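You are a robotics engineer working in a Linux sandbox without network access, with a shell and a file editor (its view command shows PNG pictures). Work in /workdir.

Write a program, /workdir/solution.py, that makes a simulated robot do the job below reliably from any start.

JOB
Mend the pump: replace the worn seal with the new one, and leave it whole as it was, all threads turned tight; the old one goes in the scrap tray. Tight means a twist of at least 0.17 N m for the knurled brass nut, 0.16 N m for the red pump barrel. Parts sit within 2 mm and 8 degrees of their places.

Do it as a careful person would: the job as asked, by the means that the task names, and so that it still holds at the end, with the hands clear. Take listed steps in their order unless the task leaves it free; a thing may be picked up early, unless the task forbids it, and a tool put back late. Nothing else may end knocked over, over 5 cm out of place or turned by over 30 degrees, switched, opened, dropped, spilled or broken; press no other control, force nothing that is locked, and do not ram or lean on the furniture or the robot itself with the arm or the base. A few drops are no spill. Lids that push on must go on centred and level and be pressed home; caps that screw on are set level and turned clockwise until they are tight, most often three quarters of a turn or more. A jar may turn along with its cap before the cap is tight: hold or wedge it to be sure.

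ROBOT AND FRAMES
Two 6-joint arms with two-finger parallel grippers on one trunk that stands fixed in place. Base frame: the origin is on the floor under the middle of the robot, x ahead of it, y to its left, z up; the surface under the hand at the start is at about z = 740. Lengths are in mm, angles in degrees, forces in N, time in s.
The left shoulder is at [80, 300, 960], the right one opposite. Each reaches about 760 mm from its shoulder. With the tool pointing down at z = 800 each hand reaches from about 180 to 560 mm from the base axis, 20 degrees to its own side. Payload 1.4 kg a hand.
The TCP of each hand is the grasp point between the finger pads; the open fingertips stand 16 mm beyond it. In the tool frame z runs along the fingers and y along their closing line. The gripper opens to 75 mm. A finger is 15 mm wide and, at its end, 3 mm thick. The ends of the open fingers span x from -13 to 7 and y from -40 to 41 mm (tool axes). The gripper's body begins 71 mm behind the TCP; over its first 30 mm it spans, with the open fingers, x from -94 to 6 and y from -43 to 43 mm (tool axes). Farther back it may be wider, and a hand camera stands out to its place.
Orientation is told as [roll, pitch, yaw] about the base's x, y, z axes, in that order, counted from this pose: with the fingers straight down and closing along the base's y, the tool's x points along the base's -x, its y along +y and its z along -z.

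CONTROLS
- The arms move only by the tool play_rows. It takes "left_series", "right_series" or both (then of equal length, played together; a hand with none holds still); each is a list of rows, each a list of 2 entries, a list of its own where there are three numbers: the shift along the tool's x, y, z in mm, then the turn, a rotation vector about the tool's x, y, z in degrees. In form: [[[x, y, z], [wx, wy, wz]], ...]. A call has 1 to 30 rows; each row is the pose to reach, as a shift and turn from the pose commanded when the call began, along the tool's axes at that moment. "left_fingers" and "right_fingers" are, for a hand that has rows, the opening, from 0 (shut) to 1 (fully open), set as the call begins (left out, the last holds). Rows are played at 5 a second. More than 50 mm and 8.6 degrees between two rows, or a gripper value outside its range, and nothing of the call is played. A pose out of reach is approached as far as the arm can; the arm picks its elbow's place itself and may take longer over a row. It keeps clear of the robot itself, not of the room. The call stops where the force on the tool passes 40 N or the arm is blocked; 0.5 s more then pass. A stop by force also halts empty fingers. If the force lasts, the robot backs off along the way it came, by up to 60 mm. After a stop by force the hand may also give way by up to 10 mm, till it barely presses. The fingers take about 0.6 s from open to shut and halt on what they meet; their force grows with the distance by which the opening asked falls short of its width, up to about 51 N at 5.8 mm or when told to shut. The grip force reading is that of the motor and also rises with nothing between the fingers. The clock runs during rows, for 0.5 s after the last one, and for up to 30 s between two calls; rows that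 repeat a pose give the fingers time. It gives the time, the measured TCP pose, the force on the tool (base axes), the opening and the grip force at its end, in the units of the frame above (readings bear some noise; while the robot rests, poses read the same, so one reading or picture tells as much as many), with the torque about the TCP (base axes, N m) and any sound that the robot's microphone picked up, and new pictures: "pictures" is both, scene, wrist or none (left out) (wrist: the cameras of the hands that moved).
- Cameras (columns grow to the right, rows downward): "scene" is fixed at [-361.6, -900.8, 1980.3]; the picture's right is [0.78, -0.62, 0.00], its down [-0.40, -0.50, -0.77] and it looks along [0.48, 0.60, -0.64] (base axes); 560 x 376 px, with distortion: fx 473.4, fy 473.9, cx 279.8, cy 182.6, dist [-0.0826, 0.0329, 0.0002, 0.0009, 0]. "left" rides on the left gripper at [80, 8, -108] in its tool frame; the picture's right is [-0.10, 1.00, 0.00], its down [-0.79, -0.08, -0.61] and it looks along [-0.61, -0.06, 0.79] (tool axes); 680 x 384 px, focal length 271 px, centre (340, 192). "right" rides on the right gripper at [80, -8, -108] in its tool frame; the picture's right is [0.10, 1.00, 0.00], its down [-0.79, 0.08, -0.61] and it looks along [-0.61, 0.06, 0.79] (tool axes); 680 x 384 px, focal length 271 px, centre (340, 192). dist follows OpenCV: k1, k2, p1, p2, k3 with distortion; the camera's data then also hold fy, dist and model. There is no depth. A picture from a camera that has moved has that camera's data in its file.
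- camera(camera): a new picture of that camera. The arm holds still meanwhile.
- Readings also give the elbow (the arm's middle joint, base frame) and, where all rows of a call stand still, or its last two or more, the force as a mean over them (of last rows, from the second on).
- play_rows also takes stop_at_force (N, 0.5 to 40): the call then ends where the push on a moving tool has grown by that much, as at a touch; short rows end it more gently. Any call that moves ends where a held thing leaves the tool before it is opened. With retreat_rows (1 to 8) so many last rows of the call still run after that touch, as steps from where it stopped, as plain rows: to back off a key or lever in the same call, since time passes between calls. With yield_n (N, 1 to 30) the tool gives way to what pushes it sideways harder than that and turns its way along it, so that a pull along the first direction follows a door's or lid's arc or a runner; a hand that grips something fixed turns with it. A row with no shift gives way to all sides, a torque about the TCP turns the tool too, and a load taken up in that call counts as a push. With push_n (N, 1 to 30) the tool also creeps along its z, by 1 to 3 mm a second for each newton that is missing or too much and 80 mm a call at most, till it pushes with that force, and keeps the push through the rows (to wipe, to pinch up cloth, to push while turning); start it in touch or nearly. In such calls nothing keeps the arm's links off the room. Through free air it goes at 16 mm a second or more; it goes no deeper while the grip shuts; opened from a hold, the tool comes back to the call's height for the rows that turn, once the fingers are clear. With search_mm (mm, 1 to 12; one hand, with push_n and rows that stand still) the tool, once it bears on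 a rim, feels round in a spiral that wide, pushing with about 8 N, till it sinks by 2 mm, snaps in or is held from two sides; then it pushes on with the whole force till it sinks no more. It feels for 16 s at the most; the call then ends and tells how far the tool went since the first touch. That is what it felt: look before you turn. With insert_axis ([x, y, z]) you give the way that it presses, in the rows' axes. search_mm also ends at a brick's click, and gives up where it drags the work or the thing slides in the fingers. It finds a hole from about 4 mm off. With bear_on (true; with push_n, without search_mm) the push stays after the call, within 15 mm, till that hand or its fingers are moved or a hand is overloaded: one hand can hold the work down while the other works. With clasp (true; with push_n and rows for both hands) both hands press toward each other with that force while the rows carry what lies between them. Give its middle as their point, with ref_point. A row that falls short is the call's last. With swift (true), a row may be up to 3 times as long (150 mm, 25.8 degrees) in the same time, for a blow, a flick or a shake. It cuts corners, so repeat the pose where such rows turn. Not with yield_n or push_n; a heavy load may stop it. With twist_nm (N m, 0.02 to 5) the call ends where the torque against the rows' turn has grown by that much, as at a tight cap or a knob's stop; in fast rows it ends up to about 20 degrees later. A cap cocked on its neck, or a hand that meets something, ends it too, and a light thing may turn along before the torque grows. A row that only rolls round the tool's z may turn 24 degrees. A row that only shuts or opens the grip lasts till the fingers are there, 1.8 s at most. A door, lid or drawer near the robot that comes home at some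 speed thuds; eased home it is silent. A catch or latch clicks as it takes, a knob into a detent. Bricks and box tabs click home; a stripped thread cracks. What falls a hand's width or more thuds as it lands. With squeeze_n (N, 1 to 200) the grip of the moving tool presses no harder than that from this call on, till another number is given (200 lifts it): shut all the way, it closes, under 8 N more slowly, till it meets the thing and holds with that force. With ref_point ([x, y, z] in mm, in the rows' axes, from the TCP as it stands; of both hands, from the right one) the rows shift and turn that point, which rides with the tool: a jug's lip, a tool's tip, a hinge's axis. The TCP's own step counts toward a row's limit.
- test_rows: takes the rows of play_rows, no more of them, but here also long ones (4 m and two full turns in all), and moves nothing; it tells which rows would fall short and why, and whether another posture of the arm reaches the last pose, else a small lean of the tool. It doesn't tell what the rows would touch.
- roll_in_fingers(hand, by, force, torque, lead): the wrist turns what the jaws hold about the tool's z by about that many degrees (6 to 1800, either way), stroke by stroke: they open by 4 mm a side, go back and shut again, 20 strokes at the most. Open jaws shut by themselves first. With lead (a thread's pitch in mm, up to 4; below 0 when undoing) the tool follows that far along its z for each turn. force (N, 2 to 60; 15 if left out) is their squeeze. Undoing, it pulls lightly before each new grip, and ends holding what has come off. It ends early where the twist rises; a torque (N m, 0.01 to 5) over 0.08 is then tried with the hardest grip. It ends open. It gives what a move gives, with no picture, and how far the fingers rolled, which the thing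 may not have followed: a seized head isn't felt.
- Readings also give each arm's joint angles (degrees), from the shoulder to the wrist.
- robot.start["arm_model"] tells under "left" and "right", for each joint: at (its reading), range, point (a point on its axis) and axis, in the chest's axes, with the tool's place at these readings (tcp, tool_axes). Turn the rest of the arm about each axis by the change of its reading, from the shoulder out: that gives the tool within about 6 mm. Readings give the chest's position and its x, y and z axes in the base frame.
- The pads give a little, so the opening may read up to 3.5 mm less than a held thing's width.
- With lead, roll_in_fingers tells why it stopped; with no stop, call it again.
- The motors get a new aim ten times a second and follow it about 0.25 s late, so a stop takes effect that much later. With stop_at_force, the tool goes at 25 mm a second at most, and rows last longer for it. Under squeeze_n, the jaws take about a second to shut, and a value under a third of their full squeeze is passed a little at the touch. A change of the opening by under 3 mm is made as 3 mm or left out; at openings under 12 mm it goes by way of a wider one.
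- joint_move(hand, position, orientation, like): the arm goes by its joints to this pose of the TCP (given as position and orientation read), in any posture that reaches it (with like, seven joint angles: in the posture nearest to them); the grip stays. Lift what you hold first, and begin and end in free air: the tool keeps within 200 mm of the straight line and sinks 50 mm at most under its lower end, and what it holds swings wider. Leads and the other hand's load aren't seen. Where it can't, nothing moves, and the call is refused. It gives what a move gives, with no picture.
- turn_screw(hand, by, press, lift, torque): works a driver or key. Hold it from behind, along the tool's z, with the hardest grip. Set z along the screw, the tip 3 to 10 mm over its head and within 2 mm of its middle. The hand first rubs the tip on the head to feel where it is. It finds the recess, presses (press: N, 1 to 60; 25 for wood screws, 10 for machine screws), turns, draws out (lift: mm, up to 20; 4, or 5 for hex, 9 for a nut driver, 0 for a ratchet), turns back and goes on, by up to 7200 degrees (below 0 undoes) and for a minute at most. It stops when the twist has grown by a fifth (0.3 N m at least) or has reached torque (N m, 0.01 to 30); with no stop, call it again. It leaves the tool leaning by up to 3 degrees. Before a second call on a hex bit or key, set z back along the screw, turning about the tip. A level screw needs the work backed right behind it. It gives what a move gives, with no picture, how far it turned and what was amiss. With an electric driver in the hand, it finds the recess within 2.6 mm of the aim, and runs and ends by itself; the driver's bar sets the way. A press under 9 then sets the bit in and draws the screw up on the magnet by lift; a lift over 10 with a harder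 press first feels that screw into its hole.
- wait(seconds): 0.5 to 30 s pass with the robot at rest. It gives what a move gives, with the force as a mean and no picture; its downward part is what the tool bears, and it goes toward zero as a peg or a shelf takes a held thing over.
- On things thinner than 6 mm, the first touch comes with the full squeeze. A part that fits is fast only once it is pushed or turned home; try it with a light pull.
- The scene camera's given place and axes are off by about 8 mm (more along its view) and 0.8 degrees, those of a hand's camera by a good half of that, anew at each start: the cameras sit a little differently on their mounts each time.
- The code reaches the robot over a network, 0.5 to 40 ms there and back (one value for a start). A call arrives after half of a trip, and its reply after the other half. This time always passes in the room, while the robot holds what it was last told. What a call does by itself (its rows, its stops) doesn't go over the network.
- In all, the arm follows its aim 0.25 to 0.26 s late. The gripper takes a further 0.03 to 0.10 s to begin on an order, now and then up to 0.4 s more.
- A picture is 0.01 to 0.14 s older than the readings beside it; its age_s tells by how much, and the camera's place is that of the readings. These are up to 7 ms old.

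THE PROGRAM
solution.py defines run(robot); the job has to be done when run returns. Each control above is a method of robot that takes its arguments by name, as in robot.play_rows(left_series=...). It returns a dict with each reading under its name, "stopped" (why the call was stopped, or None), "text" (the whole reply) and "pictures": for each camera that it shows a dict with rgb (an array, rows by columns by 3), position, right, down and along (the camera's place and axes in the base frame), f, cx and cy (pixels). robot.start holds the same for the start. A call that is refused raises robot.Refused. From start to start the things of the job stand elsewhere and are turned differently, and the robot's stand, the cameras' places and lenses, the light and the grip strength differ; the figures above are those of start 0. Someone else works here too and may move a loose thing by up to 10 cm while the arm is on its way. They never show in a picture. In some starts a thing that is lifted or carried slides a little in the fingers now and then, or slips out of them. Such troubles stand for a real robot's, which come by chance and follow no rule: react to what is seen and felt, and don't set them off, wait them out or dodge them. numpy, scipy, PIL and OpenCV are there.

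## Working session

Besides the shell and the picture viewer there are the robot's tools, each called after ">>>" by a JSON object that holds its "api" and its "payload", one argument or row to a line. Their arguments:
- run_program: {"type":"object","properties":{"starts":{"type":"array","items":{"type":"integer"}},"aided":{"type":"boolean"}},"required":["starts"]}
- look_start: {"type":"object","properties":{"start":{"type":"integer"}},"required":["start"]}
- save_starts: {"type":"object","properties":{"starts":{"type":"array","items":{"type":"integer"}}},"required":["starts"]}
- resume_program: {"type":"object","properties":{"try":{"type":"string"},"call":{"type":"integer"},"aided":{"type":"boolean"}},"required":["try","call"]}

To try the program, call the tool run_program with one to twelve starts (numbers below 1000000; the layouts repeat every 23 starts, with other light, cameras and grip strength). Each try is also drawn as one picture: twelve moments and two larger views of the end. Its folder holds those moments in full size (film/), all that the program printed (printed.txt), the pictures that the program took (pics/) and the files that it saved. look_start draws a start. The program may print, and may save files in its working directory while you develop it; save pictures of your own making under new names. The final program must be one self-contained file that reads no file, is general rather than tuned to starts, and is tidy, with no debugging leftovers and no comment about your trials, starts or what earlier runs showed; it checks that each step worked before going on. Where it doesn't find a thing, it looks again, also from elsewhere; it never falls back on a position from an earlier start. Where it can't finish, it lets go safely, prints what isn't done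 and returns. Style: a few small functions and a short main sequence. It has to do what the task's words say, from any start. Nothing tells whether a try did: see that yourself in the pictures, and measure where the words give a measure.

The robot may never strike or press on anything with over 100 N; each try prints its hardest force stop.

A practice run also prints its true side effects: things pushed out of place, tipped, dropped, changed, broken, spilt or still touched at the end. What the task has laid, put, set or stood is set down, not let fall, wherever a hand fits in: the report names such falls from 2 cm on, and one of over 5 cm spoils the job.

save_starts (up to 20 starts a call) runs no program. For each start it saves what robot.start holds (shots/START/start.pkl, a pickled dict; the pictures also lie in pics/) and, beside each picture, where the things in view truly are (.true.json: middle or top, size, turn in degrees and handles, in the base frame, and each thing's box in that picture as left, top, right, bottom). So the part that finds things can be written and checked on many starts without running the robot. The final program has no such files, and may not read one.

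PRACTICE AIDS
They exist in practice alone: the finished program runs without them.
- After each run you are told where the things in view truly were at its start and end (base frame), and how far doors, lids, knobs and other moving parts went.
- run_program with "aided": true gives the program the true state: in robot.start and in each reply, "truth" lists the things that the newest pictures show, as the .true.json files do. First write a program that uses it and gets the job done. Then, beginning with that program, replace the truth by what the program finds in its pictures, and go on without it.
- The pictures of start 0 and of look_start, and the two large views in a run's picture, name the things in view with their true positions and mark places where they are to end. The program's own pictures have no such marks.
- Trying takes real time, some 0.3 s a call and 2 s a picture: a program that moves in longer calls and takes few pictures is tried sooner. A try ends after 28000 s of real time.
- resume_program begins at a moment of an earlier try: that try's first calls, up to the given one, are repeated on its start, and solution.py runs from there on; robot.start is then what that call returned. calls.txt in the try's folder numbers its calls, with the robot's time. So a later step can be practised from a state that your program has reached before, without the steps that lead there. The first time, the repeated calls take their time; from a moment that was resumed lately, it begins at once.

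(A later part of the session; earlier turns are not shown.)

```bash
cd /workdir/dev; cat p3_job.py
```

```text
# ---------------------------------------------------------------- the bench

SIDE_YAW = -5


class Bench:
    """What is where: the pump, the parts on it, and the loose things on the table."""

    OUTLOOKS = [((300, 290, 215), -10, 8), ((330, 130, 235), -25, 15), ((390, -10, 215), -45, 15),
                ((440, 270, 200), -25, 22), ((330, 30, 215), 20, 15), ((420, 330, 200), -75, 15)]
    PLACES = box(np.arange(220, 680, 4), np.arange(-260, 440, 4), TABLE)

    def __init__(self, hand, watcher):
        self.hand, self.watcher = hand, watcher
        self.mounted = {part: part.seat for part in (WORN, SPREADER, NUT, BARREL)}
        self.poses = {}

    def on_axis(self, z, yaw=SIDE_YAW):
        return upright(self.poses[PUMP].p + UP * z, yaw)

    def off_axis(self, pose):
        return norm((pose.p - self.poses[PUMP].p)[:2])

    def travel(self, pose, opening=None):
        self.hand.travel(pose, 198 if BARREL in self.mounted else 162, opening)

    def pump_bodies(self):
        parts = [body for part, z in self.mounted.items() for body in placed(part.bodies, Pose(UP * z))]
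        return PUMP.bodies + STUD + parts

    def anchor(self, view, degrees=3.0, span=22):
        """Corrects the view's camera pose by the pump, and tells whether the pump was seen."""
        seen, share = view.fit(self.pump_bodies(), self.poses[PUMP], 12, degrees, span)
        if share > .5:
            view.camera = self.poses[PUMP] @ seen.inv() @ view.camera
        return share > .5

    def locate(self, degrees=3.0, hand=None):
        """Corrects a hand's pose by the pump, and returns the view that did."""
        hand = hand or self.hand
        for span in (22, 45):
            view = hand.look()
            if self.anchor(view, degrees, span):
                hand.correct(view.camera @ hand.mount.inv())
                return view
        raise Setback('the pump is not seen')

    def watch(self):
        """Brings the other hand, fingers shut, to where its camera sees the rod from the side."""
        for yaw in range(85, 40, -10):
            post = self.on_axis(195, yaw) @ upright((-275, 0, 0), -30) @ Pose((124, 0, 0)) @ grasp(0, 30)
            if self.watcher.reaches(post):
                break
        self.watcher.go(post, opening=0)
        for _ in range(2):
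            self.locate(hand=self.watcher)

    def unwatch(self):
        self.watcher.go(upright((310, -360, TABLE)) @ grasp(200, 0))

    def sight(self):
        """Where the held part's foot is from the foot of the pump, as the two cameras see it."""
        hand = self.hand
        near, side = self.locate(1), self.watcher.look()
        near.load = []
        side.masks += side.hulls(fingers(hand.width, [-1]) + PALM, hand.pose)
        tilt = 2 if hand.held is BARREL else .01
        found, share = near.fit(hand.held.pinched(hand.width), hand.part, 3, (tilt, tilt, .01), 0, side)
        if share > .5:
            hand.hold = found.inv() @ hand.pose
        return hand.part.p - self.poses[PUMP].p

    def gauge(self, part):
        """Notes at what height the part sits on the rod, if it is there."""
        views = self.locate(1), self.watcher.look()
        del self.mounted[part]
        for view in views:
            view.masks += view.hulls(SEAL.bodies, self.on_axis(SEAL.seat)) if part is SPREADER else []
        found, share = best(views[0].fit(part.bodies, self.on_axis(z), (.3, .3, 4), .01, 0, views[1])
                            for z in np.arange(part.seat, STUD_TOP + 1, 4.5))
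        if share > .45:
            self.mounted[part] = found.p[2] - TABLE

    def outlooks(self):
        for (x, y, z), yaw, lean in self.OUTLOOKS:
            self.travel(upright((x, y, TABLE), yaw) @ grasp(z, lean), None if self.hand.held else 75)
            yield self.hand.look()

    def find_pump(self):
        hand = self.hand
        for view in self.outlooks():
            guess, score = view.search(PUMP.marks, self.PLACES)
            seen, share = view.fit(self.pump_bodies(), guess, 25, 6, 20) if score > .25 else (None, 0)
            if share > .6:
                break
        else:
            raise Trouble('the pump is not found')
        self.poses[PUMP] = upright([*seen.p[:2], TABLE], bearing(seen.R[:, 0]))
        hand.correct(self.poses[PUMP] @ seen.inv() @ hand.pose)
        far_read, far_true = hand.read.p, hand.pose.p
        self.travel(self.on_axis(198, hand.arm.outward(seen.p)) @ Pose((-20, 0, 0)) @ grasp(0, 22))
        self.locate()
        slew = bearing(far_read - hand.read.p) - bearing(far_true - hand.pose.p)
        shift = upright(hand.read.p * [1, 1, 0], slew) @ Pose(hand.pose.p * [-1, -1, 0])
        self.poses[PUMP], true = shift @ self.poses[PUMP], shift @ hand.pose
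        hand.twist = Pose((-44, 0, 0)) @ upright((0, 0, 0), angle(hand.read.R.T @ true.R)[2]) @ Pose((44, 0, 0))
        hand.correct(true)

    def spot(self, thing, views):
        """Notes where the views show a loose thing, near its last place if it has one, and tells whether they do."""
        near = norm(self.PLACES - self.poses[thing].p, axis=1) < 120 if thing in self.poses else slice(None)
        pose, score = best(view.search(thing.marks, self.PLACES[near]) for view in views)
        if score > .45:
            self.poses[thing] = pose
        return score > .45

    def survey(self, wanted):
        """Looks over the table, from one outlook after another, until the wanted thing is seen."""
        views = []
        for view in self.outlooks():
            self.anchor(view)
            views.append(view)
            if len(views) > 1 and self.spot(wanted, views):
                break
        else:
            self.poses.pop(wanted, None)
            if not self.spot(wanted, views):
                raise Trouble(f'the {wanted.name} is not found')
        for thing in {TRAY, SEAL} - {wanted, self.hand.held, *self.mounted}:
            self.spot(thing, views)
        return views

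    def bulk(self, *others):
        """Middles, radii and heights of all things but those named."""
        rows = np.array([[*(pose @ np.array([x, y, 0]))[:2], radius, height] for thing, pose in self.poses.items()
                         if thing not in others for x, y, radius, height in thing.bulk])
        return rows[:, :2], rows[:, 2], rows[:, 3]

    def approach(self, point, holds, opening, *others):
        """A frame at the point and a hold with which the hand comes down to it unhindered."""
        hand, (middles, radii, heights) = self.hand, self.bulk(*others)

        def gap(pose):
            points = (pose @ envelope(opening))[:, None]
            return np.maximum(norm(points[..., :2] - middles, axis=2) - radii, points[..., 2] - TABLE - heights).min()

        for rooms in ((35, 22, 12), (4,)):
            for hold, room, yaw in product(holds, rooms, sorted(range(-105, 106, 15), key=abs)):
                frame = upright(point, hand.arm.outward(point) + yaw)
                pose = frame @ hold
                if gap(pose) > room and hand.reaches(pose) and all(
                        gap(hand.arm.drawn_in(pose.moved(UP * z))) > room for z in (60, 110)):
                    return frame, hold
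        raise Setback('there is no free way for the hand')

    def free_place(self, part):
        """A bare place on the table, away from other things."""
        views = self.survey(TRAY)
        places = box(np.arange(280, 420, 10), np.arange(-40, 380, 10), TABLE)
        around = places[:, None] + lathe((5, 0), (22, 0), (40, 0), (60, 0), n=12)
        places = places[np.any([view.shows('wood', around) for view in views], axis=0).all(1)]
        if not len(places):
            raise Setback(f'there is no free place for the {part.name}')
        middles, radii, heights = self.bulk(part)
        room = norm(places[:, None, :2] - middles, axis=2) - radii - .7 * np.maximum(heights, part.bulk[0][3])
        liked = self.poses[PUMP].p + ([-80, 260, 0] if part is BARREL else [-150, 0, 0])
        return places[np.argmax(np.minimum(room.min(1), 50) - .15 * norm(places - liked, axis=1))]

    def recheck(self, thing, close=False):
        """Looks at a loose thing from near by and tells how far it is from where it was thought to be."""
        view, before = self.hand.look(), self.poses[thing]
        seen = close or self.spot(thing, [view])
        if seen:
            pose, share = view.fit(thing.bodies, self.poses[thing], (10, 10, 3), (.7, .7, 5), 30 if thing is TRAY else 12)
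            seen = share > .35
            self.poses[thing] = upright(pose.p, bearing(pose.R[:, 0])) if seen else before
        return norm(self.poses[thing].p - before.p) if seen else np.inf


# ---------------------------------------------------------------- at the table

def pick(bench, part):
    """Takes a loose part from the table."""
    hand, opening, lost = bench.hand, part.width + 20, part not in bench.poses
    for _ in range(6):
        if lost:
            bench.survey(part)
        frame, hold = bench.approach(bench.poses[part].p, [grasp(part.tips, lean) for lean in part.leans], opening, part)
        over = lambda z: Pose(bench.poses[part].p + UP * z, frame.R) @ hold
        bench.travel(over(100 if part is BARREL else 65), opening)
        moved = bench.recheck(part)
        lost = moved == np.inf
        if moved > 25:
            continue
        hand.go(over(18), mm=15)
        if bench.recheck(part, close=True) > 10:
            continue
        hand.settle(over(14 if part.tips < 3 else 0), 2)
        if bench.recheck(part, close=True) > 5:
            continue
        if part.tips < 3:
            hand.go(over(-6), mm=4)
        hand.play([hand.aim] * 2, part.width - 2.6, squeeze_n=200)
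        if hand.grip(part, grasp(part.tips, lean_of(frame.inv() @ hand.pose)), part.squeeze):
            hand.go(over(50), mm=12)
            hand.look()
            del bench.poses[part]
            return
        hand.release(opening)
    raise Trouble(f'the {part.name} cannot be taken')


def set_down(bench, frame):
    """Lowers the held part till it or the fingertips bear on what is below, lets go, and sees that it stays."""
    hand, part = bench.hand, bench.hand.held
    over = lambda z: frame.moved(UP * z) @ hand.hold
    bench.travel(over(32))
    hand.look()
    low = max(0, frame.p[2] - (over(0) @ envelope(0))[:, 2].min())
    hand.go(over(low - 6), mm=4)
    hand.relax()
    hand.release(part.width + (20 if part is BARREL else 12))
    hand.go(over(80 if part is BARREL else 60), mm=12)
    bench.poses[part] = upright(frame.p)
    if bench.recheck(part, close=True) > 20:
        raise Setback(f'the {part.name} is not where it was laid')


def park(bench, place):
    part = bench.hand.held
    set_down(bench, bench.approach(place, [bench.hand.hold], part.width + 20, part)[0])


def scrap(bench):
    """Lays the held seal in the tray."""
    hand, holds, lost = bench.hand, [grasp(WORN.tips, lean) for lean in WORN.leans], TRAY not in bench.poses
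    for _ in range(5):
        if lost:
            bench.survey(TRAY)
        frame, hold = bench.approach(bench.poses[TRAY].p + UP * 4, holds, 42, TRAY, WORN)
        bench.travel(frame.moved(UP * 80) @ hold)
        moved = bench.recheck(TRAY)
        if moved < 25:
            return set_down(bench, Pose(bench.poses[TRAY].p + UP * 4, frame.R) @ hold @ hand.hold.inv())
        lost = moved == np.inf
    raise Trouble('the scrap tray is not found')


# ---------------------------------------------------------------- at the pump

TIGHT = .28  # N m, over what the turning hand reads before the part seats


def foot(bench):
    """Height of the held part's foot above the table."""
    return bench.hand.part.p[2] - TABLE


def slide(bench, z, **options):
    """Moves the held part along the rod."""
    hand = bench.hand
    hand.go(bench.on_axis(z, bearing((hand.as_true(hand.goal) @ hand.hold.inv()).R[:, 0])) @ hand.hold, **options)


def reach_for(bench, part):
    """Brings the open fingers down round a part on the pump."""
    top = 190 if BARREL in bench.mounted else 154
    bench.travel(bench.on_axis(top + 16 - part.rod_hold.p[2]) @ part.rod_hold, part.width + 24)
    bench.locate()
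    bench.hand.go(bench.on_axis(bench.mounted[part] + 2) @ part.rod_hold, mm=12)


def seize(bench, part, yaw=SIDE_YAW, squeeze=200):
    """Grips a part on the pump; the open fingers are already near it."""
    hand, z = bench.hand, bench.mounted[part]
    for within in (2.5, 1, 1, 1):
        bench.locate()
        hand.settle(bench.on_axis(z, yaw) @ part.rod_hold, within)
        if hand.grip(part, part.rod_hold, squeeze):
            return
        z += 1.5 * np.sign(hand.width - part.width)
        hand.release(part.width + 24)
    raise Setback(f'the {part.name} cannot be gripped')


def stroke(bench, part, hold):
    """The clockwise and the anticlockwise end of the widest turning stroke, and the thread's advance in it."""
    yaws = bench.hand.arm.outward(bench.poses[PUMP].p) + np.arange(-75, 76, 15)
    yaws = [yaw for yaw in yaws if bench.hand.reaches(bench.on_axis(part.seat + part.travel + 12, yaw) @ hold)]
    if len(yaws) < 4:
        raise Setback('the pump is out of reach')
    return yaws[0], yaws[-1], part.pitch * (yaws[-1] - yaws[0]) / 360


def swing(bench, z, hold, yaw, **options):
    """Turns the hand about the rod."""
    hand = bench.hand
    now = bearing((hand.as_true(hand.goal) @ hold.inv()).R[:, 0])
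    yaws = np.linspace(now, yaw, 2 + int(abs(yaw - now) / 16))[1:]
    hand.go(*[bench.on_axis(z, yaw) @ hold for yaw in yaws], degrees=8.2, **options)


def follows(bench, z, lift=15):
    """Whether the gripped part follows a light pull."""
    before = foot(bench)
    slide(bench, z + lift, mm=7)
    if foot(bench) > before + 6:
        return True
    slide(bench, z, mm=7)
    return False


def unscrew(bench, part):
    """Turns the part, stroke by stroke, till it follows a light pull."""
    first, last, advance = stroke(bench, part, part.rod_hold)
    for done in np.arange(bench.mounted[part] - part.seat + advance, 1.7 * part.travel, advance):
        swing(bench, bench.mounted[part], part.rod_hold, first)
        seize(bench, part, first)
        z = bench.mounted[part] = part.seat + min(done, part.travel)
        late = done > .6 * part.travel
        swing(bench, z, part.rod_hold, last, twist_nm=.4 if late else 2)
        if late and follows(bench, z, 15 if done < 1.2 * part.travel else 30):
            return swing(bench, z + 25, part.rod_hold, SIDE_YAW)
        bench.hand.release(part.width + 24)
    raise Setback(f'the {part.name} does not come loose')


def draw_off(bench, part):
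    """Frees a part on the pump and lifts it clear of the rod."""
    reach_for(bench, part)
    unscrew(bench, part) if part.pitch else seize(bench, part, squeeze=part.squeeze)
    for z in (165, 170, 185, 205):
        slide(bench, z, mm=8)
        bench.hand.look()
        if foot(bench) > 149:
            del bench.mounted[part]
            return
    raise Setback(f'the {part.name} does not come off')


def fetch(bench, part):
    """Brings a loose part over the rod; if it sits badly in the fingers, it is set down and taken anew."""
    hand = bench.hand
    for _ in range(4):
        if not hand.held:
            pick(bench, part)
        bench.travel(bench.on_axis(162) @ hand.hold)
        hand.look()
        if 8 < lean_of(hand.hold) < 31 and hand.hold.p[2] < part.tips + 23:
            return
        park(bench, bench.free_place(part))
    raise Trouble(f'the {part.name} does not stay in the fingers')


def centre(bench, top):
    """Trims the held part till it hovers over what reaches up to that height, and tells how high it is over it."""
    hand = bench.hand
    for attempt in range(8):
        offset, arc = bench.sight() - UP * top, hand.leverage(hand.q)[:, 1]
        towards = lambda z: arc * z / arc[2] - offset
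        if offset[2] < 6 and norm(towards(offset[2])) < (3 if offset[2] < -2.5 else .45 + .1 * attempt):
            return offset[2]
        if norm(offset[:2]) > 12:
            break
        hand.trim(towards(offset[2]) * [1, 1, 0] if 1 < offset[2] < 6 else towards(4))
    return 0


def land(bench, part):
    """Starts the held part on the rod, and tells whether it sits centred there."""
    hand = bench.hand
    bench.sight()
    hand.settle(bench.on_axis(STUD_TOP + 14) @ hand.hold, 2.5)
    if part is BARREL:
        centre(bench, NUT_TOP)
    hand.sink(max(1, centre(bench, SEAL_TOP) + 8 if part is BARREL else centre(bench, STUD_TOP) + 2))
    hand.trim(np.zeros(3))
    offset = bench.sight()
    if part is SEAL and norm(offset[:2]) < 1.5 and offset[2] < STUD_TOP + 2:
        hand.play([hand.aim] * 3, part.width + 1.5)
        bench.sight()
        hand.play([hand.aim], 0, squeeze_n=part.squeeze)
        return hand.width > 25.8
    return part is not SEAL and norm(offset[:2]) < (3 if part is BARREL else 1.7)


def press(bench, z):
    """Moves the held part down to that height. Where it sticks, the seal is pushed harder and the rest is shivered on."""
    hand, push, step, tries = bench.hand, 4, 1, 7 if bench.hand.held is SEAL else 3
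    hand.play([hand.aim], 0, squeeze_n=200)
    while foot(bench) > z + (7 if hand.held is SEAL else 2.5) and tries and bench.off_axis(hand.part) < 6:
        before = foot(bench)
        hand.go(bench.on_axis(max(z, before - step)) @ hand.hold, mm=4, push=push)
        bench.locate(1)
        step = 25 if foot(bench) < before - 3 else 1
        if step == 1 and hand.held is SEAL:
            push, tries = push + 4, tries - 1
        elif step == 1:
            hand.trim(bench.sight() * [-1, -1, 0] - 2 * UP)
            tries -= 1
    home = tries > 0 and bench.off_axis(hand.part) < 6
    for push in (max(20, push + 4), 12, 3) if home and hand.held is SEAL else (push, push / 2):
        hand.go(bench.on_axis(z if home else foot(bench)) @ hand.hold, push=push)
    bench.locate(1)
    return home


def lower_barrel(bench):
    """Eases the barrel over the seal, down to just above its thread."""
    if not press(bench, 105):
        return False
    slide(bench, 68, mm=8)
    bench.sight()
    return True


def push_home(bench, part):
    """Presses the held part to its seat, or starts its thread and tries that by a pull."""
    hand, z = bench.hand, part.seat + part.travel
    home = press(bench, z)
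    if home and part.pitch:
        bench.unwatch()
        swing(bench, z, hand.hold, stroke(bench, part, hand.hold)[0], push=4, twist_nm=.3)
        return not follows(bench, z)
    return home


def slip_on(bench, part):
    """Slides the held part down the rod."""
    hand = bench.hand
    for _ in range(4):
        bench.watch()
        if land(bench, part) and (part is not BARREL or lower_barrel(bench)) and push_home(bench, part):
            bench.mounted[part] = part.seat + part.travel
            return
        hand.relax()
        hand.play([hand.aim], 0, squeeze_n=part.squeeze)
        swing(bench, min(165, foot(bench) + 15), hand.hold, SIDE_YAW, mm=6)
        slide(bench, 165, mm=6)
    raise Setback(f'the {part.name} does not go on')


def tighten(bench, z, idle):
    """Turns on in small steps while the twist rises, and tells whether it has come to TIGHT."""
    hand = bench.hand
    yaw = bearing(hand.part.R[:, 0])
    for step in range(1, 16):
        hand.go(bench.on_axis(z, yaw - 2.5 * step) @ hand.hold)
        hand.play([hand.aim] * 4)
        twist = hand.torque[2] - idle
        if twist > TIGHT or twist < .06 and step > 2:
            break
    return twist > TIGHT


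def screw_down(bench, part):
    """Runs the part down its thread, stroke by stroke, and turns it tight."""
    hand, hold, idle = bench.hand, part.rod_hold, []
    first, last, advance = stroke(bench, part, hold)
    for _ in np.arange(0, 1.7 * part.travel, advance):
        z = bench.mounted[part] = max(part.seat, bench.mounted[part] - advance)
        hand.release(part.width + 24)
        swing(bench, z, hold, last)
        seize(bench, part, last)
        swing(bench, z, hold, first, twist_nm=.25)
        if not hand.stopped:
            idle.append(hand.torque[2])
        elif tighten(bench, z, np.median(idle or [.12])):
            return
    raise Setback(f'the {part.name} does not come tight')


def inspect(bench, part):
    """Lets go, steps back, and sees where on the rod the part sits."""
    hand = bench.hand
    hand.relax()
    hand.release(part.width + 24)
    swing(bench, 0, bench.on_axis(0, bearing(-hand.pose.R[:, 0])).inv() @ hand.pose, SIDE_YAW)
    bench.mounted.setdefault(part, part.seat)
    bench.travel(bench.on_axis(202 if part is BARREL else 165) @ grasp(0, 22))
    bench.watch()
    bench.gauge(part)
    bench.unwatch()


# ---------------------------------------------------------------- the steps of the job

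def take_off(bench, part):
    """Takes a part off the pump and lays it aside, the worn seal in the tray."""
    if part is WORN and not bench.hand.held and part not in bench.mounted:
        pick(bench, part)
    elif part not in bench.mounted and not bench.hand.held:
        return
    place = None if part is WORN else bench.free_place(part)
    if part in bench.mounted:
        draw_off(bench, part)
    scrap(bench) if part is WORN else park(bench, place)


def put_on(bench, part):
    """Puts a part on the pump, tight if it has a thread, and sees that it sits home."""
    if part in bench.mounted:
        reach_for(bench, part)
        seize(bench, part)
        bench.watch()
        push_home(bench, part)
    else:
        fetch(bench, part)
        slip_on(bench, part)
    if part.pitch:
        screw_down(bench, part)
    inspect(bench, part)
    if bench.mounted.get(part, np.inf) > part.seat + (1.5 if part.pitch else 4):
        raise Setback(f'the {part.name} is not home')


def recover(bench, part):
    """After a setback: finds out whether the part is on the rod, in the fingers or on the table."""
    hand = bench.hand
    bench.unwatch()
    if hand.held and part not in bench.mounted and (foot(bench) > 146 or bench.off_axis(hand.part) > 15):
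        park(bench, bench.free_place(part))
    elif bench.off_axis(hand.pose) < 35 and part not in bench.poses:
        inspect(bench, part)
    elif part not in bench.mounted:
        hand.release(part.width + 20)
        bench.poses.setdefault(part, upright([*hand.pose.p[:2], TABLE]))


def persist(step, bench, part):
    """Does a step, and after a setback takes it up again."""
    for attempt in range(5):
        try:
            if attempt:
                recover(bench, part)
            return step(bench, part)
        except Setback as setback:
            print(f'Setback: {setback}')
    raise Trouble(f'the {part.name} keeps going wrong')


def prepare(bench):
    for hand, side in ((bench.watcher, -1), (bench.hand, 1)):
        for x, y in ((290, 320), (270, 260), (270, 380)):
            hand.go(upright((x, y * side, TABLE)) @ grasp(130, -6), opening=75)
            if hand.calibrate():
                break
    bench.unwatch()
    bench.find_pump()


def stand_clear(bench):
    """Lays down what the hand still holds, and takes both hands away."""
    hand = bench.hand
    with suppress(Trouble, hand.robot.Refused):
        if hand.held:
            recover(bench, hand.held)
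    with suppress(Trouble, hand.robot.Refused):
        bench.unwatch()
        next(bench.outlooks())


def run(robot):
    bench = Bench(Hand(robot, 'left'), Hand(robot, 'right'))
    steps = [(take_off, part) for part in (BARREL, NUT, SPREADER, WORN)]
    steps += [(put_on, part) for part in (SEAL, SPREADER, NUT, BARREL)]
    try:
        prepare(bench)
        while steps:
            persist(steps[0][0], bench, steps[0][1])
            del steps[0]
        print('The pump is mended.')
    except (Trouble, robot.Refused) as trouble:
        print(f'Stopped: {trouble}. Not done:', ', '.join(f"{step.__name__.replace('_', ' ')} the {part.name}" for step, part in steps))
    stand_clear(bench)
```

```bash
cd /workdir/dev; cat build.sh s.sh u.sh v.sh; cat dbg.py 2>/dev/null | head -150; ls; ls ../runs | tail -30
```

```text
#!/bin/bash
# build.sh [main file]
cd /workdir/dev; cat p1_base.py p2_hand.py p3_job.py dbg.py $1 > ../solution.py; cd ..; python -c "import solution"
#!/bin/bash
# s.sh run : one line per stage, with setbacks and gauges
for r in /workdir/runs/$1*; do echo "== $(basename $r)"; grep -E "SNAP|####|GAUGE|heard|! stopped" $r/trace.txt | grep -v _gauge | grep -vE "SNAP (slip_on|lower_b)" | sed -E 's/ +/ /g; s/==== SNAP //; s/truth \(\[[^,]*,[^,]*, ([^]]*)\], [^,]*, ([0-9]*)\)/T\1 t\2/; s/; the commanded.*//; s/\(left hand\)//; s/\.0,/,/g; s/stopped in row [0-9]+ : the//; s/take_off/off/; s/put_on/on/; s/ GAUGE [a-z ]*/G /; s/#### Setback: the/SB/; s/torque grew.*/tq/; s/screw_down [a-z]*/screw/; s/ ([0-9]+)\.[0-9]$/ \1/' | cut -c1-60 | tr '\n' '|' | cut -c1-${2:-900}; done
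#!/bin/bash
# u.sh run t0 t1 [width] [keep]: compact trace between two robot times
r=$(ls -d /workdir/runs/$1* | sort | head -1)
awk -v a=$2 -v b=$3 '/^ *[0-9]+\.[0-9] [lr] /{t=$1} t>=a && t<=b' $r/trace.txt | grep -E "^ *[0-9]+\.[0-9] [lr] |SIGHT|GAUGE|SNAP|####|  ! ${5:+|$5}" | sed -E 's/ +/ /g; s/\[ /[/g; s/ \]/]/g; s/ l / /; s/(<[a-z_]+)<[a-z_<>]+ p=/\1 p=/; s/ o=\[/ o[/; s/miss=/m/; s/F=\[[^,]*,[^,]*, ([^]]*)\]/Fz=\1/; s/ truth \(\[([^]]*)\], [^,]*, ([0-9]*)\)/ T \1 t\2/; s/\.0,/,/g; s/ hold \[[^]]*\] T/ T/; s/ p=\[[^]]*\]( .*part=)/\1/; s/ g=[-0-9.]*//; s/ Tz=/ T/; s/; the commanded.*//' | cut -c1-${4:-130}
#!/bin/bash
./u.sh "$@" | sed -E 's/ o\[[^]]*\]//; s/ m\[[^]]*\]//; s/ T-?0\.[0-9]+//; s/ part=\[[^ ]* [^ ]* ([^]]*)\]/ z\1/; s/ p=\[[^ ]* [^ ]* ([^]]*)\]/ Z\1/; s/shiver<//; s/<[a-z_]+//; s/Fz=/F/; s/ w=/ w/' | tr '\n' '|' | sed 's/| SIGHT/\n SIGHT/g'; echo


import pickle, sys, copy as _copy, time as _time
LOG, PICS, SNAP, OUT = [], [], [], []
np.set_printoptions(suppress=True, linewidth=200)
THINGS = {t.name: t for t in (SEAL, WORN, SPREADER, NUT, BARREL, PUMP, TRAY)}
ROBOT = {}
def _tag(depth=2):
    fr = sys._getframe(depth); names = []
    while fr and len(names) < 3 and fr.f_code.co_name != 'run':
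        n = fr.f_code.co_name
        if n not in ('play', 'note', '<module>', 'main', 'run', 'wrapped', '<lambda>', '<genexpr>', 'best') and not n.startswith('_'): names.append(n)
        fr = fr.f_back
    return '<'.join(names)
def say(*a):
    OUT.append(' '.join(str(np.round(x, 2)) if isinstance(x, (np.ndarray, float, np.floating)) else str(x) for x in a))
def _truth(r):
    return {t['name'].split()[-1] if 'seal' not in t['name'] else t['name']: (t['centre'], t['yaw'], t['tilt']) for t in r.get('truth', []) if any(w in t['name'] for w in ('seal', 'spreader', 'nut', 'barrel', 'scrap tray'))}
_note = Hand.note
def _note2(h, r):
    _note(h, r)
    aim = getattr(h, 'aim', h.read)
    LOG.append(dict(tag=_tag(), side=h.side, r={k: v for k, v in r.items() if k not in ('pictures', 'truth', 'arm_model')}, aim=(aim.p, aim.R), pose=(h.pose.p, h.pose.R), goal=getattr(h, 'goal', aim).p))
    e = Rotation.from_matrix(h.pose.R @ DOWN).as_euler('xyz', degrees=True)
    part = f" part={np.round((h.pose @ h.hold.inv()).p - [0, 0, TABLE], 1)}" if h.held else ''
    say(f"{r['time']:6.1f} {h.side[0]} {_tag():24s} p={np.round(h.pose.p, 1)} o={np.round(e, 1)} miss={np.round(getattr(h, 'goal', aim).p - h.read.p, 1)} F={r[h.side + '_force']} Tz={h.torque[2]} w={h.width} g={r[h.side + '_gripper_force']}{part}")
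    extra = [l for l in r['text'].split('\n') if not l.startswith(('left_', 'right_', 'time', 'chest', 'left joints allow', 'right joints allow', 'stops so far', 'taken', 'truth'))]
    if extra: say('       !', ' | '.join(extra)[:300])
Hand.note = _note2
class Spy:
    def __init__(s, robot): s.r, s.start, s.n, s.Refused = robot, robot.start, 0, robot.Refused
    def __getattr__(s, k):
        def f(**kw):
            s.n += 1; s.last = getattr(s.r, k)(**kw); return s.last
        return f
_look = Hand.look
def _look2(h, **kw):
    before = h.hold
    v = _look(h, **kw); r = h.robot.last; pic = dict(r['pictures'][h.side])
    pic['rgb'] = cv2.imencode('.jpg', pic['rgb'][..., ::-1], [cv2.IMWRITE_JPEG_QUALITY, 97, cv2.IMWRITE_JPEG_SAMPLING_FACTOR, cv2.IMWRITE_JPEG_SAMPLING_FACTOR_444])[1].tobytes()
    PICS.append(dict(side=h.side, pic=pic, camera=(v.camera.p, v.camera.R), read=(h.read.p, h.read.R), mount=(h.mount.p, h.mount.R), gain=h.gain, width=float(h.width), t=LOG[-1]['r']['time'], tag=_tag(), truth=_truth(r),
                     held=h.held and h.held.name, hold=h.held and (before.p, before.R), masks=v.masks, load=v.load, fits=ROBOT.pop('fits', [])))
    t = _truth(r).get(h.held.name) if h.held else None
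    say(f'       pic {len(PICS) - 1} {_tag()}', *(['hold', h.hold.inv().p, angle(h.hold.R @ DOWN), 'part', (h.pose @ h.hold.inv()).p - [0, 0, TABLE], 'truth', t] if h.held else []))
    return v
Hand.look = _look2
_fit = View.fit
def _fit2(v, bodies, guess, mm, degrees, span, *others):
    pose, share = _fit(v, bodies, guess, mm, degrees, span, *others)
    rel = v.camera.inv() @ pose
    rec = dict(bodies=[(np.float32(b[0]), b[1], b[2]) for b in bodies], rel=(rel.p, rel.R), share=share, guess=(guess.p, guess.R), camera=(v.camera.p, v.camera.R), args=(mm, degrees, span))
    tag = _tag()
    (ROBOT.setdefault('fits', []) if tag.startswith('look') else PICS[-1 - len(others)]['fits']).append(rec)
    for o in others:
        rel = o.camera.inv() @ pose; PICS[-1]['fits'].append(dict(rec, rel=(rel.p, rel.R), camera=(o.camera.p, o.camera.R))); PICS[-1]['masks'] = o.masks
    say('         fit', tag.split('<')[0], share, 'd', pose.p - guess.p, angle(pose.R @ guess.R.T))
    return pose, share
View.fit = _fit2
_search = View.search
def _search2(v, marks, places):
    pose, score = _search(v, marks, places)
    name = [n for n, t in THINGS.items() if t.marks is marks]
    if score > .2: say('         search', *name, float(score), pose.p[:2], round(bearing(pose.R[:, 0])), 'truth', PICS[-1]['truth'].get({'scrap tray': 'tray', 'pump': 'barrel'}.get(name[0], name[0])))
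    return pose, score
View.search = _search2
_correct = Hand.correct
def _correct2(h, true):
    _correct(h, true); say('         error', h.error.p, angle(h.error.R), 'true', h.pose.p)
Hand.correct = _correct2
def _hand_state(h):
    P = lambda p: p and (p.p.tolist(), p.R.tolist())
    return dict(poses={k: P(getattr(h, k)) for k in ('error', 'twist', 'aim', 'goal', 'mount', 'hold')}, lead=h.lead.tolist(), sag=h.sag.tolist(), gain=np.array(h.gain).tolist(), held=h.held and h.held.name)
def snap(bench, name):
    h = bench.hand; P = lambda p: p and (p.p.tolist(), p.R.tolist())
    SNAP.append(dict(name=name, calls=h.robot.n, time=LOG[-1]['r']['time'], **_hand_state(h), watcher=_hand_state(bench.watcher),
                     mounted={k.name: float(z) for k, z in bench.mounted.items()}, things={k.name: P(p) for k, p in bench.poses.items()}))
    say('==== SNAP', name, LOG[-1]['r']['time'])
def restore(robot, S):
    P = lambda p: p and Pose(p[0], np.array(p[1])); hands = []
    for side, T in (('left', S), ('right', S.get('watcher'))):
        if side not in robot.start.get('pictures', {}):
            robot.start.setdefault('pictures', {})[side] = robot.camera(camera=side)['pictures'][side]
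        h = Hand(robot, side); hands.append(h)
        if T:
            for k, p in T['poses'].items(): setattr(h, k, P(p))
            h.lead, h.gain, h.held = np.array(T['lead']), np.array(T['gain']), THINGS.get(T['held'])
            h.sag = np.array(T.get('sag', np.zeros(6)))
    b = Bench(*hands)
    b.mounted = {THINGS[k]: z for k, z in S['mounted'].items()}; b.poses = {THINGS[k]: P(p) for k, p in S['things'].items()}
    return b
_sight = Bench.sight
def _sight2(b):
    o = _sight(b); h = b.hand
    say('   SIGHT', o, 'tilt', angle(h.part.R @ upright((0, 0, 0), bearing(h.part.R[:, 0])).R.T)[:2], 'hold', h.hold.inv().p, 'truth', PICS[-1]['truth'].get(h.held.name) or PICS[-2]['truth'].get(h.held.name)); return o
Bench.sight = _sight2
_gauge = Bench.gauge
def _gauge2(b, part):
    o = _gauge(b, part); say('   GAUGE', part.name, float(b.mounted.get(part, -1)), 'truth', PICS[-1]['truth'].get(part.name) or PICS[-2]['truth'].get(part.name)); return o
Bench.gauge = _gauge2
def _stage(name):
    f = globals().get(name)
    def wrapped(bench, *a, **k):
        snap(bench, name + ' ' + ' '.join(getattr(x, 'name', '') for x in a)); return f(bench, *a, **k)
    wrapped.__name__ = name
    if f: globals()[name] = wrapped
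for _n in ('take_off', 'put_on', 'slip_on', 'screw_down', 'recover', 'lower_barrel'): _stage(_n)
_print = print
def print(*a):
    import traceback
    say('#### ', *a); say(traceback.format_exc() if sys.exc_info()[0] else ''); _print(*[str(x)[:150] for x in a])
_run = globals().get('run')
def run(robot):
    import traceback
    t = _time.time(); spy = Spy(robot)
    try: (globals().get('main') or _run)(spy)
    except Exception: say(traceback.format_exc()); _print(traceback.format_exc()[-200:])
    finally:
        pickle.dump(dict(log=LOG, pics=PICS, snaps=SNAP, ncalls=spy.n), open('log.pkl', 'wb')); open('trace.txt', 'w').write('\n'.join(OUT) + '\n')
        _print('real', round(_time.time() - t), 'cpu', round(_time.process_time()), 'pics', len(PICS), 'last', SNAP and SNAP[-1]['name'])
b1.py
b2.py
b3.py
ba0.py
build.sh
bun.py
col.py
core.py
dbg.py
e1.py
e10.py
e11.py
e12.py
e13.py
e14.py
e15.py
e16.py
e17.py
e18.py
e19.py
e2.py
e20.py
e21.py
e22.py
e23.py
e24.py
e25.py
e26.py
e27.py
e3.py
e4.py
e5.py
e6.py
e7.py
e8.py
e9.py
fing.py
full.py
jo.py
jq.py
kin.py
lag.py
lib0.py
m1.py
mock.py
mont.py
old
ov.py
p1_base.py
p2_hand.py
p3_job.py
r2.py
reach.py
res.py
rl.py
rl2.py
s.sh
show.py
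t.sh
t_id.py
t_plan.py
t_seal.py
tj.py
tr.sh
u.sh
v.sh
vis.py
019_start1
020_start1
021_start1
022_start1
023_start1
024_start1
025_start1
026_start1
027_start1
028_start1
029_start1
030_start1
031_start1
032_start1
033_start1
034_start0
034_start2
034_start22
034_start7
035_start7
036_start11
036_start16
036_start19
036_start3
036_start4
036_start5
036_start6
036_start9
037_start6
038_start6
```

```bash
cd /workdir/dev; ./u.sh 036_start5 14 215 150 | grep -v "^ *[0-9.]* shiver" | awk 'NR<=140' | cut -c1-150
```

```text
 14.7 go<travel p=[449.3 83.3 953.3] o[0.3 -21.9 -29.3] m[1.4 -1.1 0.2] Fz=2.1 T0.04 w=74.9
==== SNAP take_off barrel 14.7
 15.5 go<travel p=[462.4 69.1 954.] o[0.5 -21.3 -28.] m[1.1 -1.9 1.2] Fz=-5.1 T0.02 w=74.9
 18.9 go<travel p=[298. 290.3 970.] o[0.3 -8.1 -9.9] m[-0.8 0.2 0.8] Fz=1.9 T0.09 w=74.9
 19.6 go<travel p=[298. 290.3 970.] o[0.3 -8.1 -9.9] m[-0.8 0.2 0.8] Fz=0.8 T0.08 w=74.9
 22.2 go<travel p=[325. 130.8 989.6] o[-0. -14.6 -25.3] m[1.7 0.8 1.] Fz=-2.3 T-0.07 w=74.9
 24.2 go<travel p=[325. 130.8 989.6] o[-0. -14.6 -25.3] m[1.7 0.8 1.] Fz=-1.5 T-0.05 w=74.9
 26.9 go<travel p=[479.2 62.7 951.] o[-0.3 -20.6 -5.] m[-0.8 -0.6 -5.] Fz=4.6 T-0.05 w=56.9
 28.9 go<reach_for p=[478.4 64.1 864.9] o[-0. -20.3 -4.8] m[0.1 -2. -1.4] Fz=0.6 T-0.08 w=56.9
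 32.3 go<swing p=[483.9 66.9 863.1] o[0.1 -20. -104.5] m[-0.2 -1.1 -1.7] Fz=-1.2 T0.14 w=56.9
 37.0 grip<seize p=[483.6 66.1 861.6] o[0. -19.8 -104.5] m[0.1 -0.3 -0.1] Fz=0.0 T-0.01 w=33.5
 41.5 go<swing o[-0.1 -20.3 44.7] m[0.2 1.1 -0.9] Fz=0.0 T-0.12 w=33.5 part=[482.9 60.8 51.6]
 42.5 release<unscrew p=[479. 58.2 862.8] o[0.3 -20.2 44.9] m[0.7 0.6 -0.7] Fz=-1.0 T-0.12 w=57.3
 47.1 go<swing p=[483.2 66.5 863.4] o[0.2 -20. -104.2] m[0.5 -0.7 -1.3] Fz=-2.3 T0.13 w=57.3
 48.2 grip<seize p=[483.1 65.8 864.4] o[-0. -20.1 -104.5] m[0.1 0.1 -1.7] Fz=1.0 T0.03 w=33.5
 52.7 go<swing o[0. -20.7 45.1] m[-1. -0.4 -2.6] Fz=0.5 T-0.1 w=33.5 part=[484.3 62.7 53.9]
 53.6 release<unscrew p=[480.9 58.9 865.5] o[-0.1 -20.7 45.2] m[-1.2 -0.2 -2.7] Fz=-1.2 T-0.05 w=57.3
 58.2 go<swing p=[483.7 66.7 864.8] o[0.2 -20. -104.3] m[0.1 -0.8 -2.1] Fz=-0.4 T0.1 w=57.3
 59.7 grip<seize p=[483.9 66.3 863.9] o[0.2 -20.2 -104.5] m[0.2 -0.6 -1.9] Fz=-0.9 T0.01 w=33.5
 64.4 go<swing o[-0.2 -20.5 45.1] m[-0.6 0.4 -1.1] Fz=2.0 T-0.12 w=33.5 part=[483.9 61.6 53.]
 65.3 release<unscrew p=[480.3 58.3 864.7] o[-0.3 -20.5 45.1] m[-0.6 0.4 -1.3] Fz=-0.8 T-0.07 w=57.3
 70.1 go<swing p=[483.8 66.1 865.7] o[0.4 -20.1 -104.4] m[-0.1 -0.3 -2.4] Fz=-0.2 T0.1 w=57.3
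 71.6 grip<seize p=[483.4 66.6 865.8] o[-0.2 -20. -104.4] m[0.3 -0.6 -2.4] Fz=-0.8 T0.0 w=33.5
 76.2 go<swing o[0.1 -20.7 45.3] m[-0.3 0.4 -2.4] Fz=1.0 T-0.1 w=33.5 part=[483.5 62. 54.9]
 77.1 release<unscrew p=[480.3 58.3 866.5] o[0. -20.7 45.3] m[-0.6 0.4 -2.6] Fz=-0.7 T-0.05 w=56.6
 81.7 go<swing p=[483.8 66.7 865.8] o[0.2 -19.9 -104.2] m[-0.1 -0.9 -1.8] Fz=-1.8 T0.11 w=56.6
 83.3 grip<seize p=[483.9 66.1 865.5] o[0.3 -19.9 -104.6] m[0.1 -0.8 -1.5] Fz=0.3 T0.05 w=33.5
 88.4 go<swing o[0. -20.8 44.9] m[-1.3 0.4 -1.8] Fz=0.2 T-0.14 w=33.5 part=[484.7 62. 55.]
 89.6 go<slide o[0.9 -20.7 45.5] m[0.1 -0.2 11.9] Fz=-7.4 T-0.1 w=33.5 part=[482.4 63.3 56.3]
 90.7 go<slide o[0.3 -20.7 45.6] m[-0.8 0.7 -1.9] Fz=4.7 T0.0 w=33.5 part=[483.9 62. 55.1]
 91.6 release<unscrew p=[478.3 59.3 860.7] o[0.6 -20.7 45.4] m[1.4 -0.5 3.9] Fz=0.8 T-0.02 w=56.6
 96.2 go<swing p=[483.5 66.8 866.2] o[-0.1 -20.2 -104.2] m[0.2 -0.9 -1.6] Fz=-1.7 T0.09 w=56.6
 97.4 grip<seize p=[484.1 67. 866.6] o[0.1 -20.3 -104.3] m[-0.5 -0.7 -1.6] Fz=-0.7 T0.01 w=33.5
 103.2 go<swing o[-0.1 -20.4 45.1] m[-0.5 0.4 -2.1] Fz=-0.5 T-0.12 w=33.5 part=[483.6 61.6 55.9]
 104.3 go<slide o[0.9 -20.2 45.8] m[1.1 0.4 10.5] Fz=-4.8 T-0.09 w=33.5 part=[480.9 62.3 58.3]
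 105.4 go<slide o[0.1 -20.4 45.9] m[-0.2 0.5 -2.5] Fz=4.3 T0.08 w=33.5 part=[483.1 61.7 56.3]
 106.8 release<unscrew p=[479.2 58.9 866.3] o[0. -20.4 45.9] m[0.5 -0.2 -1.] Fz=2.5 T-0.03 w=57.3
 111.3 go<swing p=[483.5 66.5 865.7] o[0.2 -20.1 -104.4] m[0.2 -0.7 -0.5] Fz=-1.5 T0.08 w=57.3
 112.9 grip<seize p=[483.9 65.6 866.6] o[0.2 -20.2 -104.5] m[-0.3 0. -1.3] Fz=-0.9 T0.04 w=33.5
 119.4 go<swing o[-0.3 -20.5 45.4] m[-0.9 0.2 -1.7] Fz=0.3 T-0.06 w=33.5 part=[484.2 61.7 56.1]
 120.5 go<slide o[0.7 -20.3 46.] m[0.3 -0.8 11.9] Fz=-6.8 T-0.05 w=33.5 part=[482. 63.4 57.4]
 121.7 go<slide o[0.2 -20.3 46.1] m[-0.8 0. -1.6] Fz=7.5 T0.11 w=33.5 part=[483.5 62.2 56.]
 122.6 release<unscrew p=[477.7 60.3 861.3] o[0.7 -20.3 45.8] m[2. -1.6 4.5] Fz=-0.1 T0.06 w=57.3
 127.2 go<swing p=[483.8 65.7 867.4] o[0.1 -20. -104.2] m[-0.1 0.1 -1.5] Fz=-0.7 T0.06 w=57.3
 128.8 grip<seize p=[483.9 66.3 866.9] o[-0. -20.1 -104.3] m[0.2 -0. -1.3] Fz=-0.4 T0.07 w=33.5
 133.3 go<swing o[-0.4 -20.5 45.5] m[-0.9 -0.2 -1.6] Fz=0.0 T-0.09 w=33.5 part=[484.3 62.1 56.3]
 134.9 go<slide o[0.2 -20.3 45.5] m[-0. -0.9 -0.3] Fz=-3.4 T0.02 w=33.5 part=[482.8 63.1 70.]
 137.0 go<swing o[0.5 -19.6 -4.3] m[-1.5 -1. 11.8] Fz=-1.7 T0.17 w=33.5 part=[483.8 63.5 67.7]
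 139.8 go<slide o[1.3 -12.2 -4.2] m[0. 0. 0.] Fz=3.2 T0.03 w=33.5 part=[473. 64.1 71.6]
 ! stopped in row 11 (left hand): the force on the tool passed its limit at 40 N (the readings are from after the stop)
 142.9 go<slide o[1.2 -12. -2.5] m[0. 0. 0.] Fz=1.1 T0.02 w=33.5 part=[476.2 62.3 64.7]
 ! stopped in row 12 (left hand): the force on the tool passed its limit at 40 N (the readings are from after the stop)
 146.4 go<slide o[0.4 -11.4 -1.9] m[0. 0. 0.] Fz=-5.1 T0.05 w=33.5 part=[480.3 62. 57.7]
 ! stopped in row 13 (left hand): the force on the tool passed its limit at 40 N (the readings are from after the stop)
 149.5 go<slide o[0. -11.2 -1.5] m[0. 0. 0.] Fz=-0.2 T0.07 w=33.5 part=[480. 61.8 58.]
 ! stopped in row 10 (left hand): the force on the tool passed its limit at 40 N (the readings are from after the stop)
#### Setback: the barrel does not come off
==== SNAP recover barrel 149.5
 150.4 r go<unwatch p=[308.3 -358.4 953.3] o[-0.1 0.1 0.2] m[-0.3 -1.6 2.7] Fz=0.0 T-0.01 w=74.9
 151.1 relax<inspect o[0. -11.2 -1.5] m[0. -0.2 0.] Fz=-0.4 T0.08 w=33.5 part=[481.5 63.4 56.7]
 152.1 release<inspect p=[476.3 64.3 885.3] o[0.2 -10.8 -1.6] m[1.4 -1.3 -0.6] Fz=-2.1 T0.05 w=57.3
 152.8 go<swing p=[474.4 65.4 886.4] o[0.4 -10.2 -5.5] m[2. -0.7 -1.1] Fz=2.1 T0.12 w=57.3
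 153.9 go<travel p=[450.7 80.5 956.] o[0.6 -10. -5.5] m[-0.3 -0.9 -1.] Fz=2.6 T0.04 w=57.3
 155.7 go<travel p=[476.1 64.5 956.] o[0.2 -20.8 -5.4] m[2.1 -2.4 1.5] Fz=1.4 T-0.08 w=57.3
 159.0 r go<watch p=[526.5 -112.4 941.2] o[0.1 -29.9 55.] m[0.2 -2.7 9.2] Fz=-0.8 T-0.07 w=0.0
 GAUGE barrel 54.63 T 477, 55, 858.0 t0
 164.1 r go<unwatch p=[306.4 -358.1 948.5] o[-0.4 1.1 -0.2] m[1.6 -1.9 7.5] Fz=-0.8 T0.01 w=0.0
==== SNAP take_off barrel 164.1
 164.8 go<travel p=[474.2 64. 957.5] o[-0.1 -20.6 -5.5] m[2.2 -2.4 1.6] Fz=0.9 T-0.06 w=57.3
 169.3 go<travel p=[300.9 293. 976.5] o[0.2 -8.2 -10.4] m[-3.8 -2.5 -5.7] Fz=2.1 T0.05 w=74.9
 170.2 go<travel p=[300.9 293. 976.5] o[0.2 -8.2 -10.4] m[-3.8 -2.5 -5.7] Fz=1.3 T0.06 w=74.9
 172.7 go<travel p=[325.1 134.5 992.7] o[-0. -14.2 -25.4] m[1.6 -3. -2.1] Fz=-4.9 T-0.07 w=74.9
 173.7 go<travel p=[325.2 134.4 992.8] o[-0.1 -14.3 -25.4] m[1.5 -2.9 -2.2] Fz=-2.1 T-0.08 w=74.9
 176.4 go<travel p=[477.4 64.6 953.4] o[-0.1 -20.1 -5.] m[1. -2.5 -7.4] Fz=4.1 T-0.08 w=56.9
 178.5 go<reach_for p=[477.5 64.2 873.3] o[0. -19.8 -4.9] m[1. -2. -5.1] Fz=1.1 T-0.02 w=56.9
 181.8 go<swing p=[480.5 67.6 870.2] o[-0.4 -19.9 -104.5] m[3.2 -1.7 -4.1] Fz=-2.7 T0.11 w=56.9
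 189.7 grip<seize p=[483.9 65.8 866.9] o[-0.2 -20. -104.6] m[-0.1 0. -0.8] Fz=1.1 T0.02 w=34.3
 194.2 go<swing o[-0.3 -20.2 45.3] m[-0.8 -0.4 -3.1] Fz=-1.2 T-0.13 w=33.9 part=[483.9 62. 57.7]
 195.5 go<slide o[0.4 -20.2 45.] m[0.5 -1.3 -1.8] Fz=-4.1 T-0.01 w=33.9 part=[482.1 63.5 71.4]
 197.6 go<swing o[0.3 -19.9 -5.] m[-2.4 -2.2 3.4] Fz=0.3 T0.09 w=33.9 part=[484.9 64.3 76.2]
 200.4 go<slide o[0.7 -19.3 -5.2] m[2.1 -3.5 -0.7] Fz=-4.9 T0.08 w=33.9 part=[479.7 66.1 165.7]
 201.2 go<travel o[0.7 -19.3 -5.2] m[2.1 -3.5 -0.7] Fz=-4.3 T0.09 w=33.9 part=[479.7 66.1 165.7]
 205.6 go<travel o[0.1 -18.8 2.9] m[2.6 -3. -3.] Fz=1.2 T0.05 w=33.5 part=[395.8 323. 34.9]
 208.3 go<set_down o[0.1 -18.9 2.9] m[4.1 -2.9 -3.6] Fz=4.0 T0.03 w=33.5 part=[394.5 322.9 -2.5]
 209.1 relax<set_down o[0.3 -18.7 2.8] m[0.9 -1. -0.3] Fz=-3.5 T0.07 w=33.5 part=[393.3 324. -2.2]
 210.0 release<set_down p=[389.2 323.5 809.2] o[0.3 -18.2 2.9] m[2.4 -0.9 -0.1] Fz=-2.1 T0.04 w=52.6
 211.9 go<set_down p=[394.8 320.3 894.1] o[0.1 -19.1 2.7] m[0.9 -0.6 -2.6] Fz=-3.4 T-0.09 w=52.6
==== SNAP take_off nut 211.9
 212.9 go<travel p=[395.4 320.4 921.6] o[0.1 -19.2 2.7] m[0.3 -0.7 -2.5] Fz=-2.7 T-0.08 w=52.6
```

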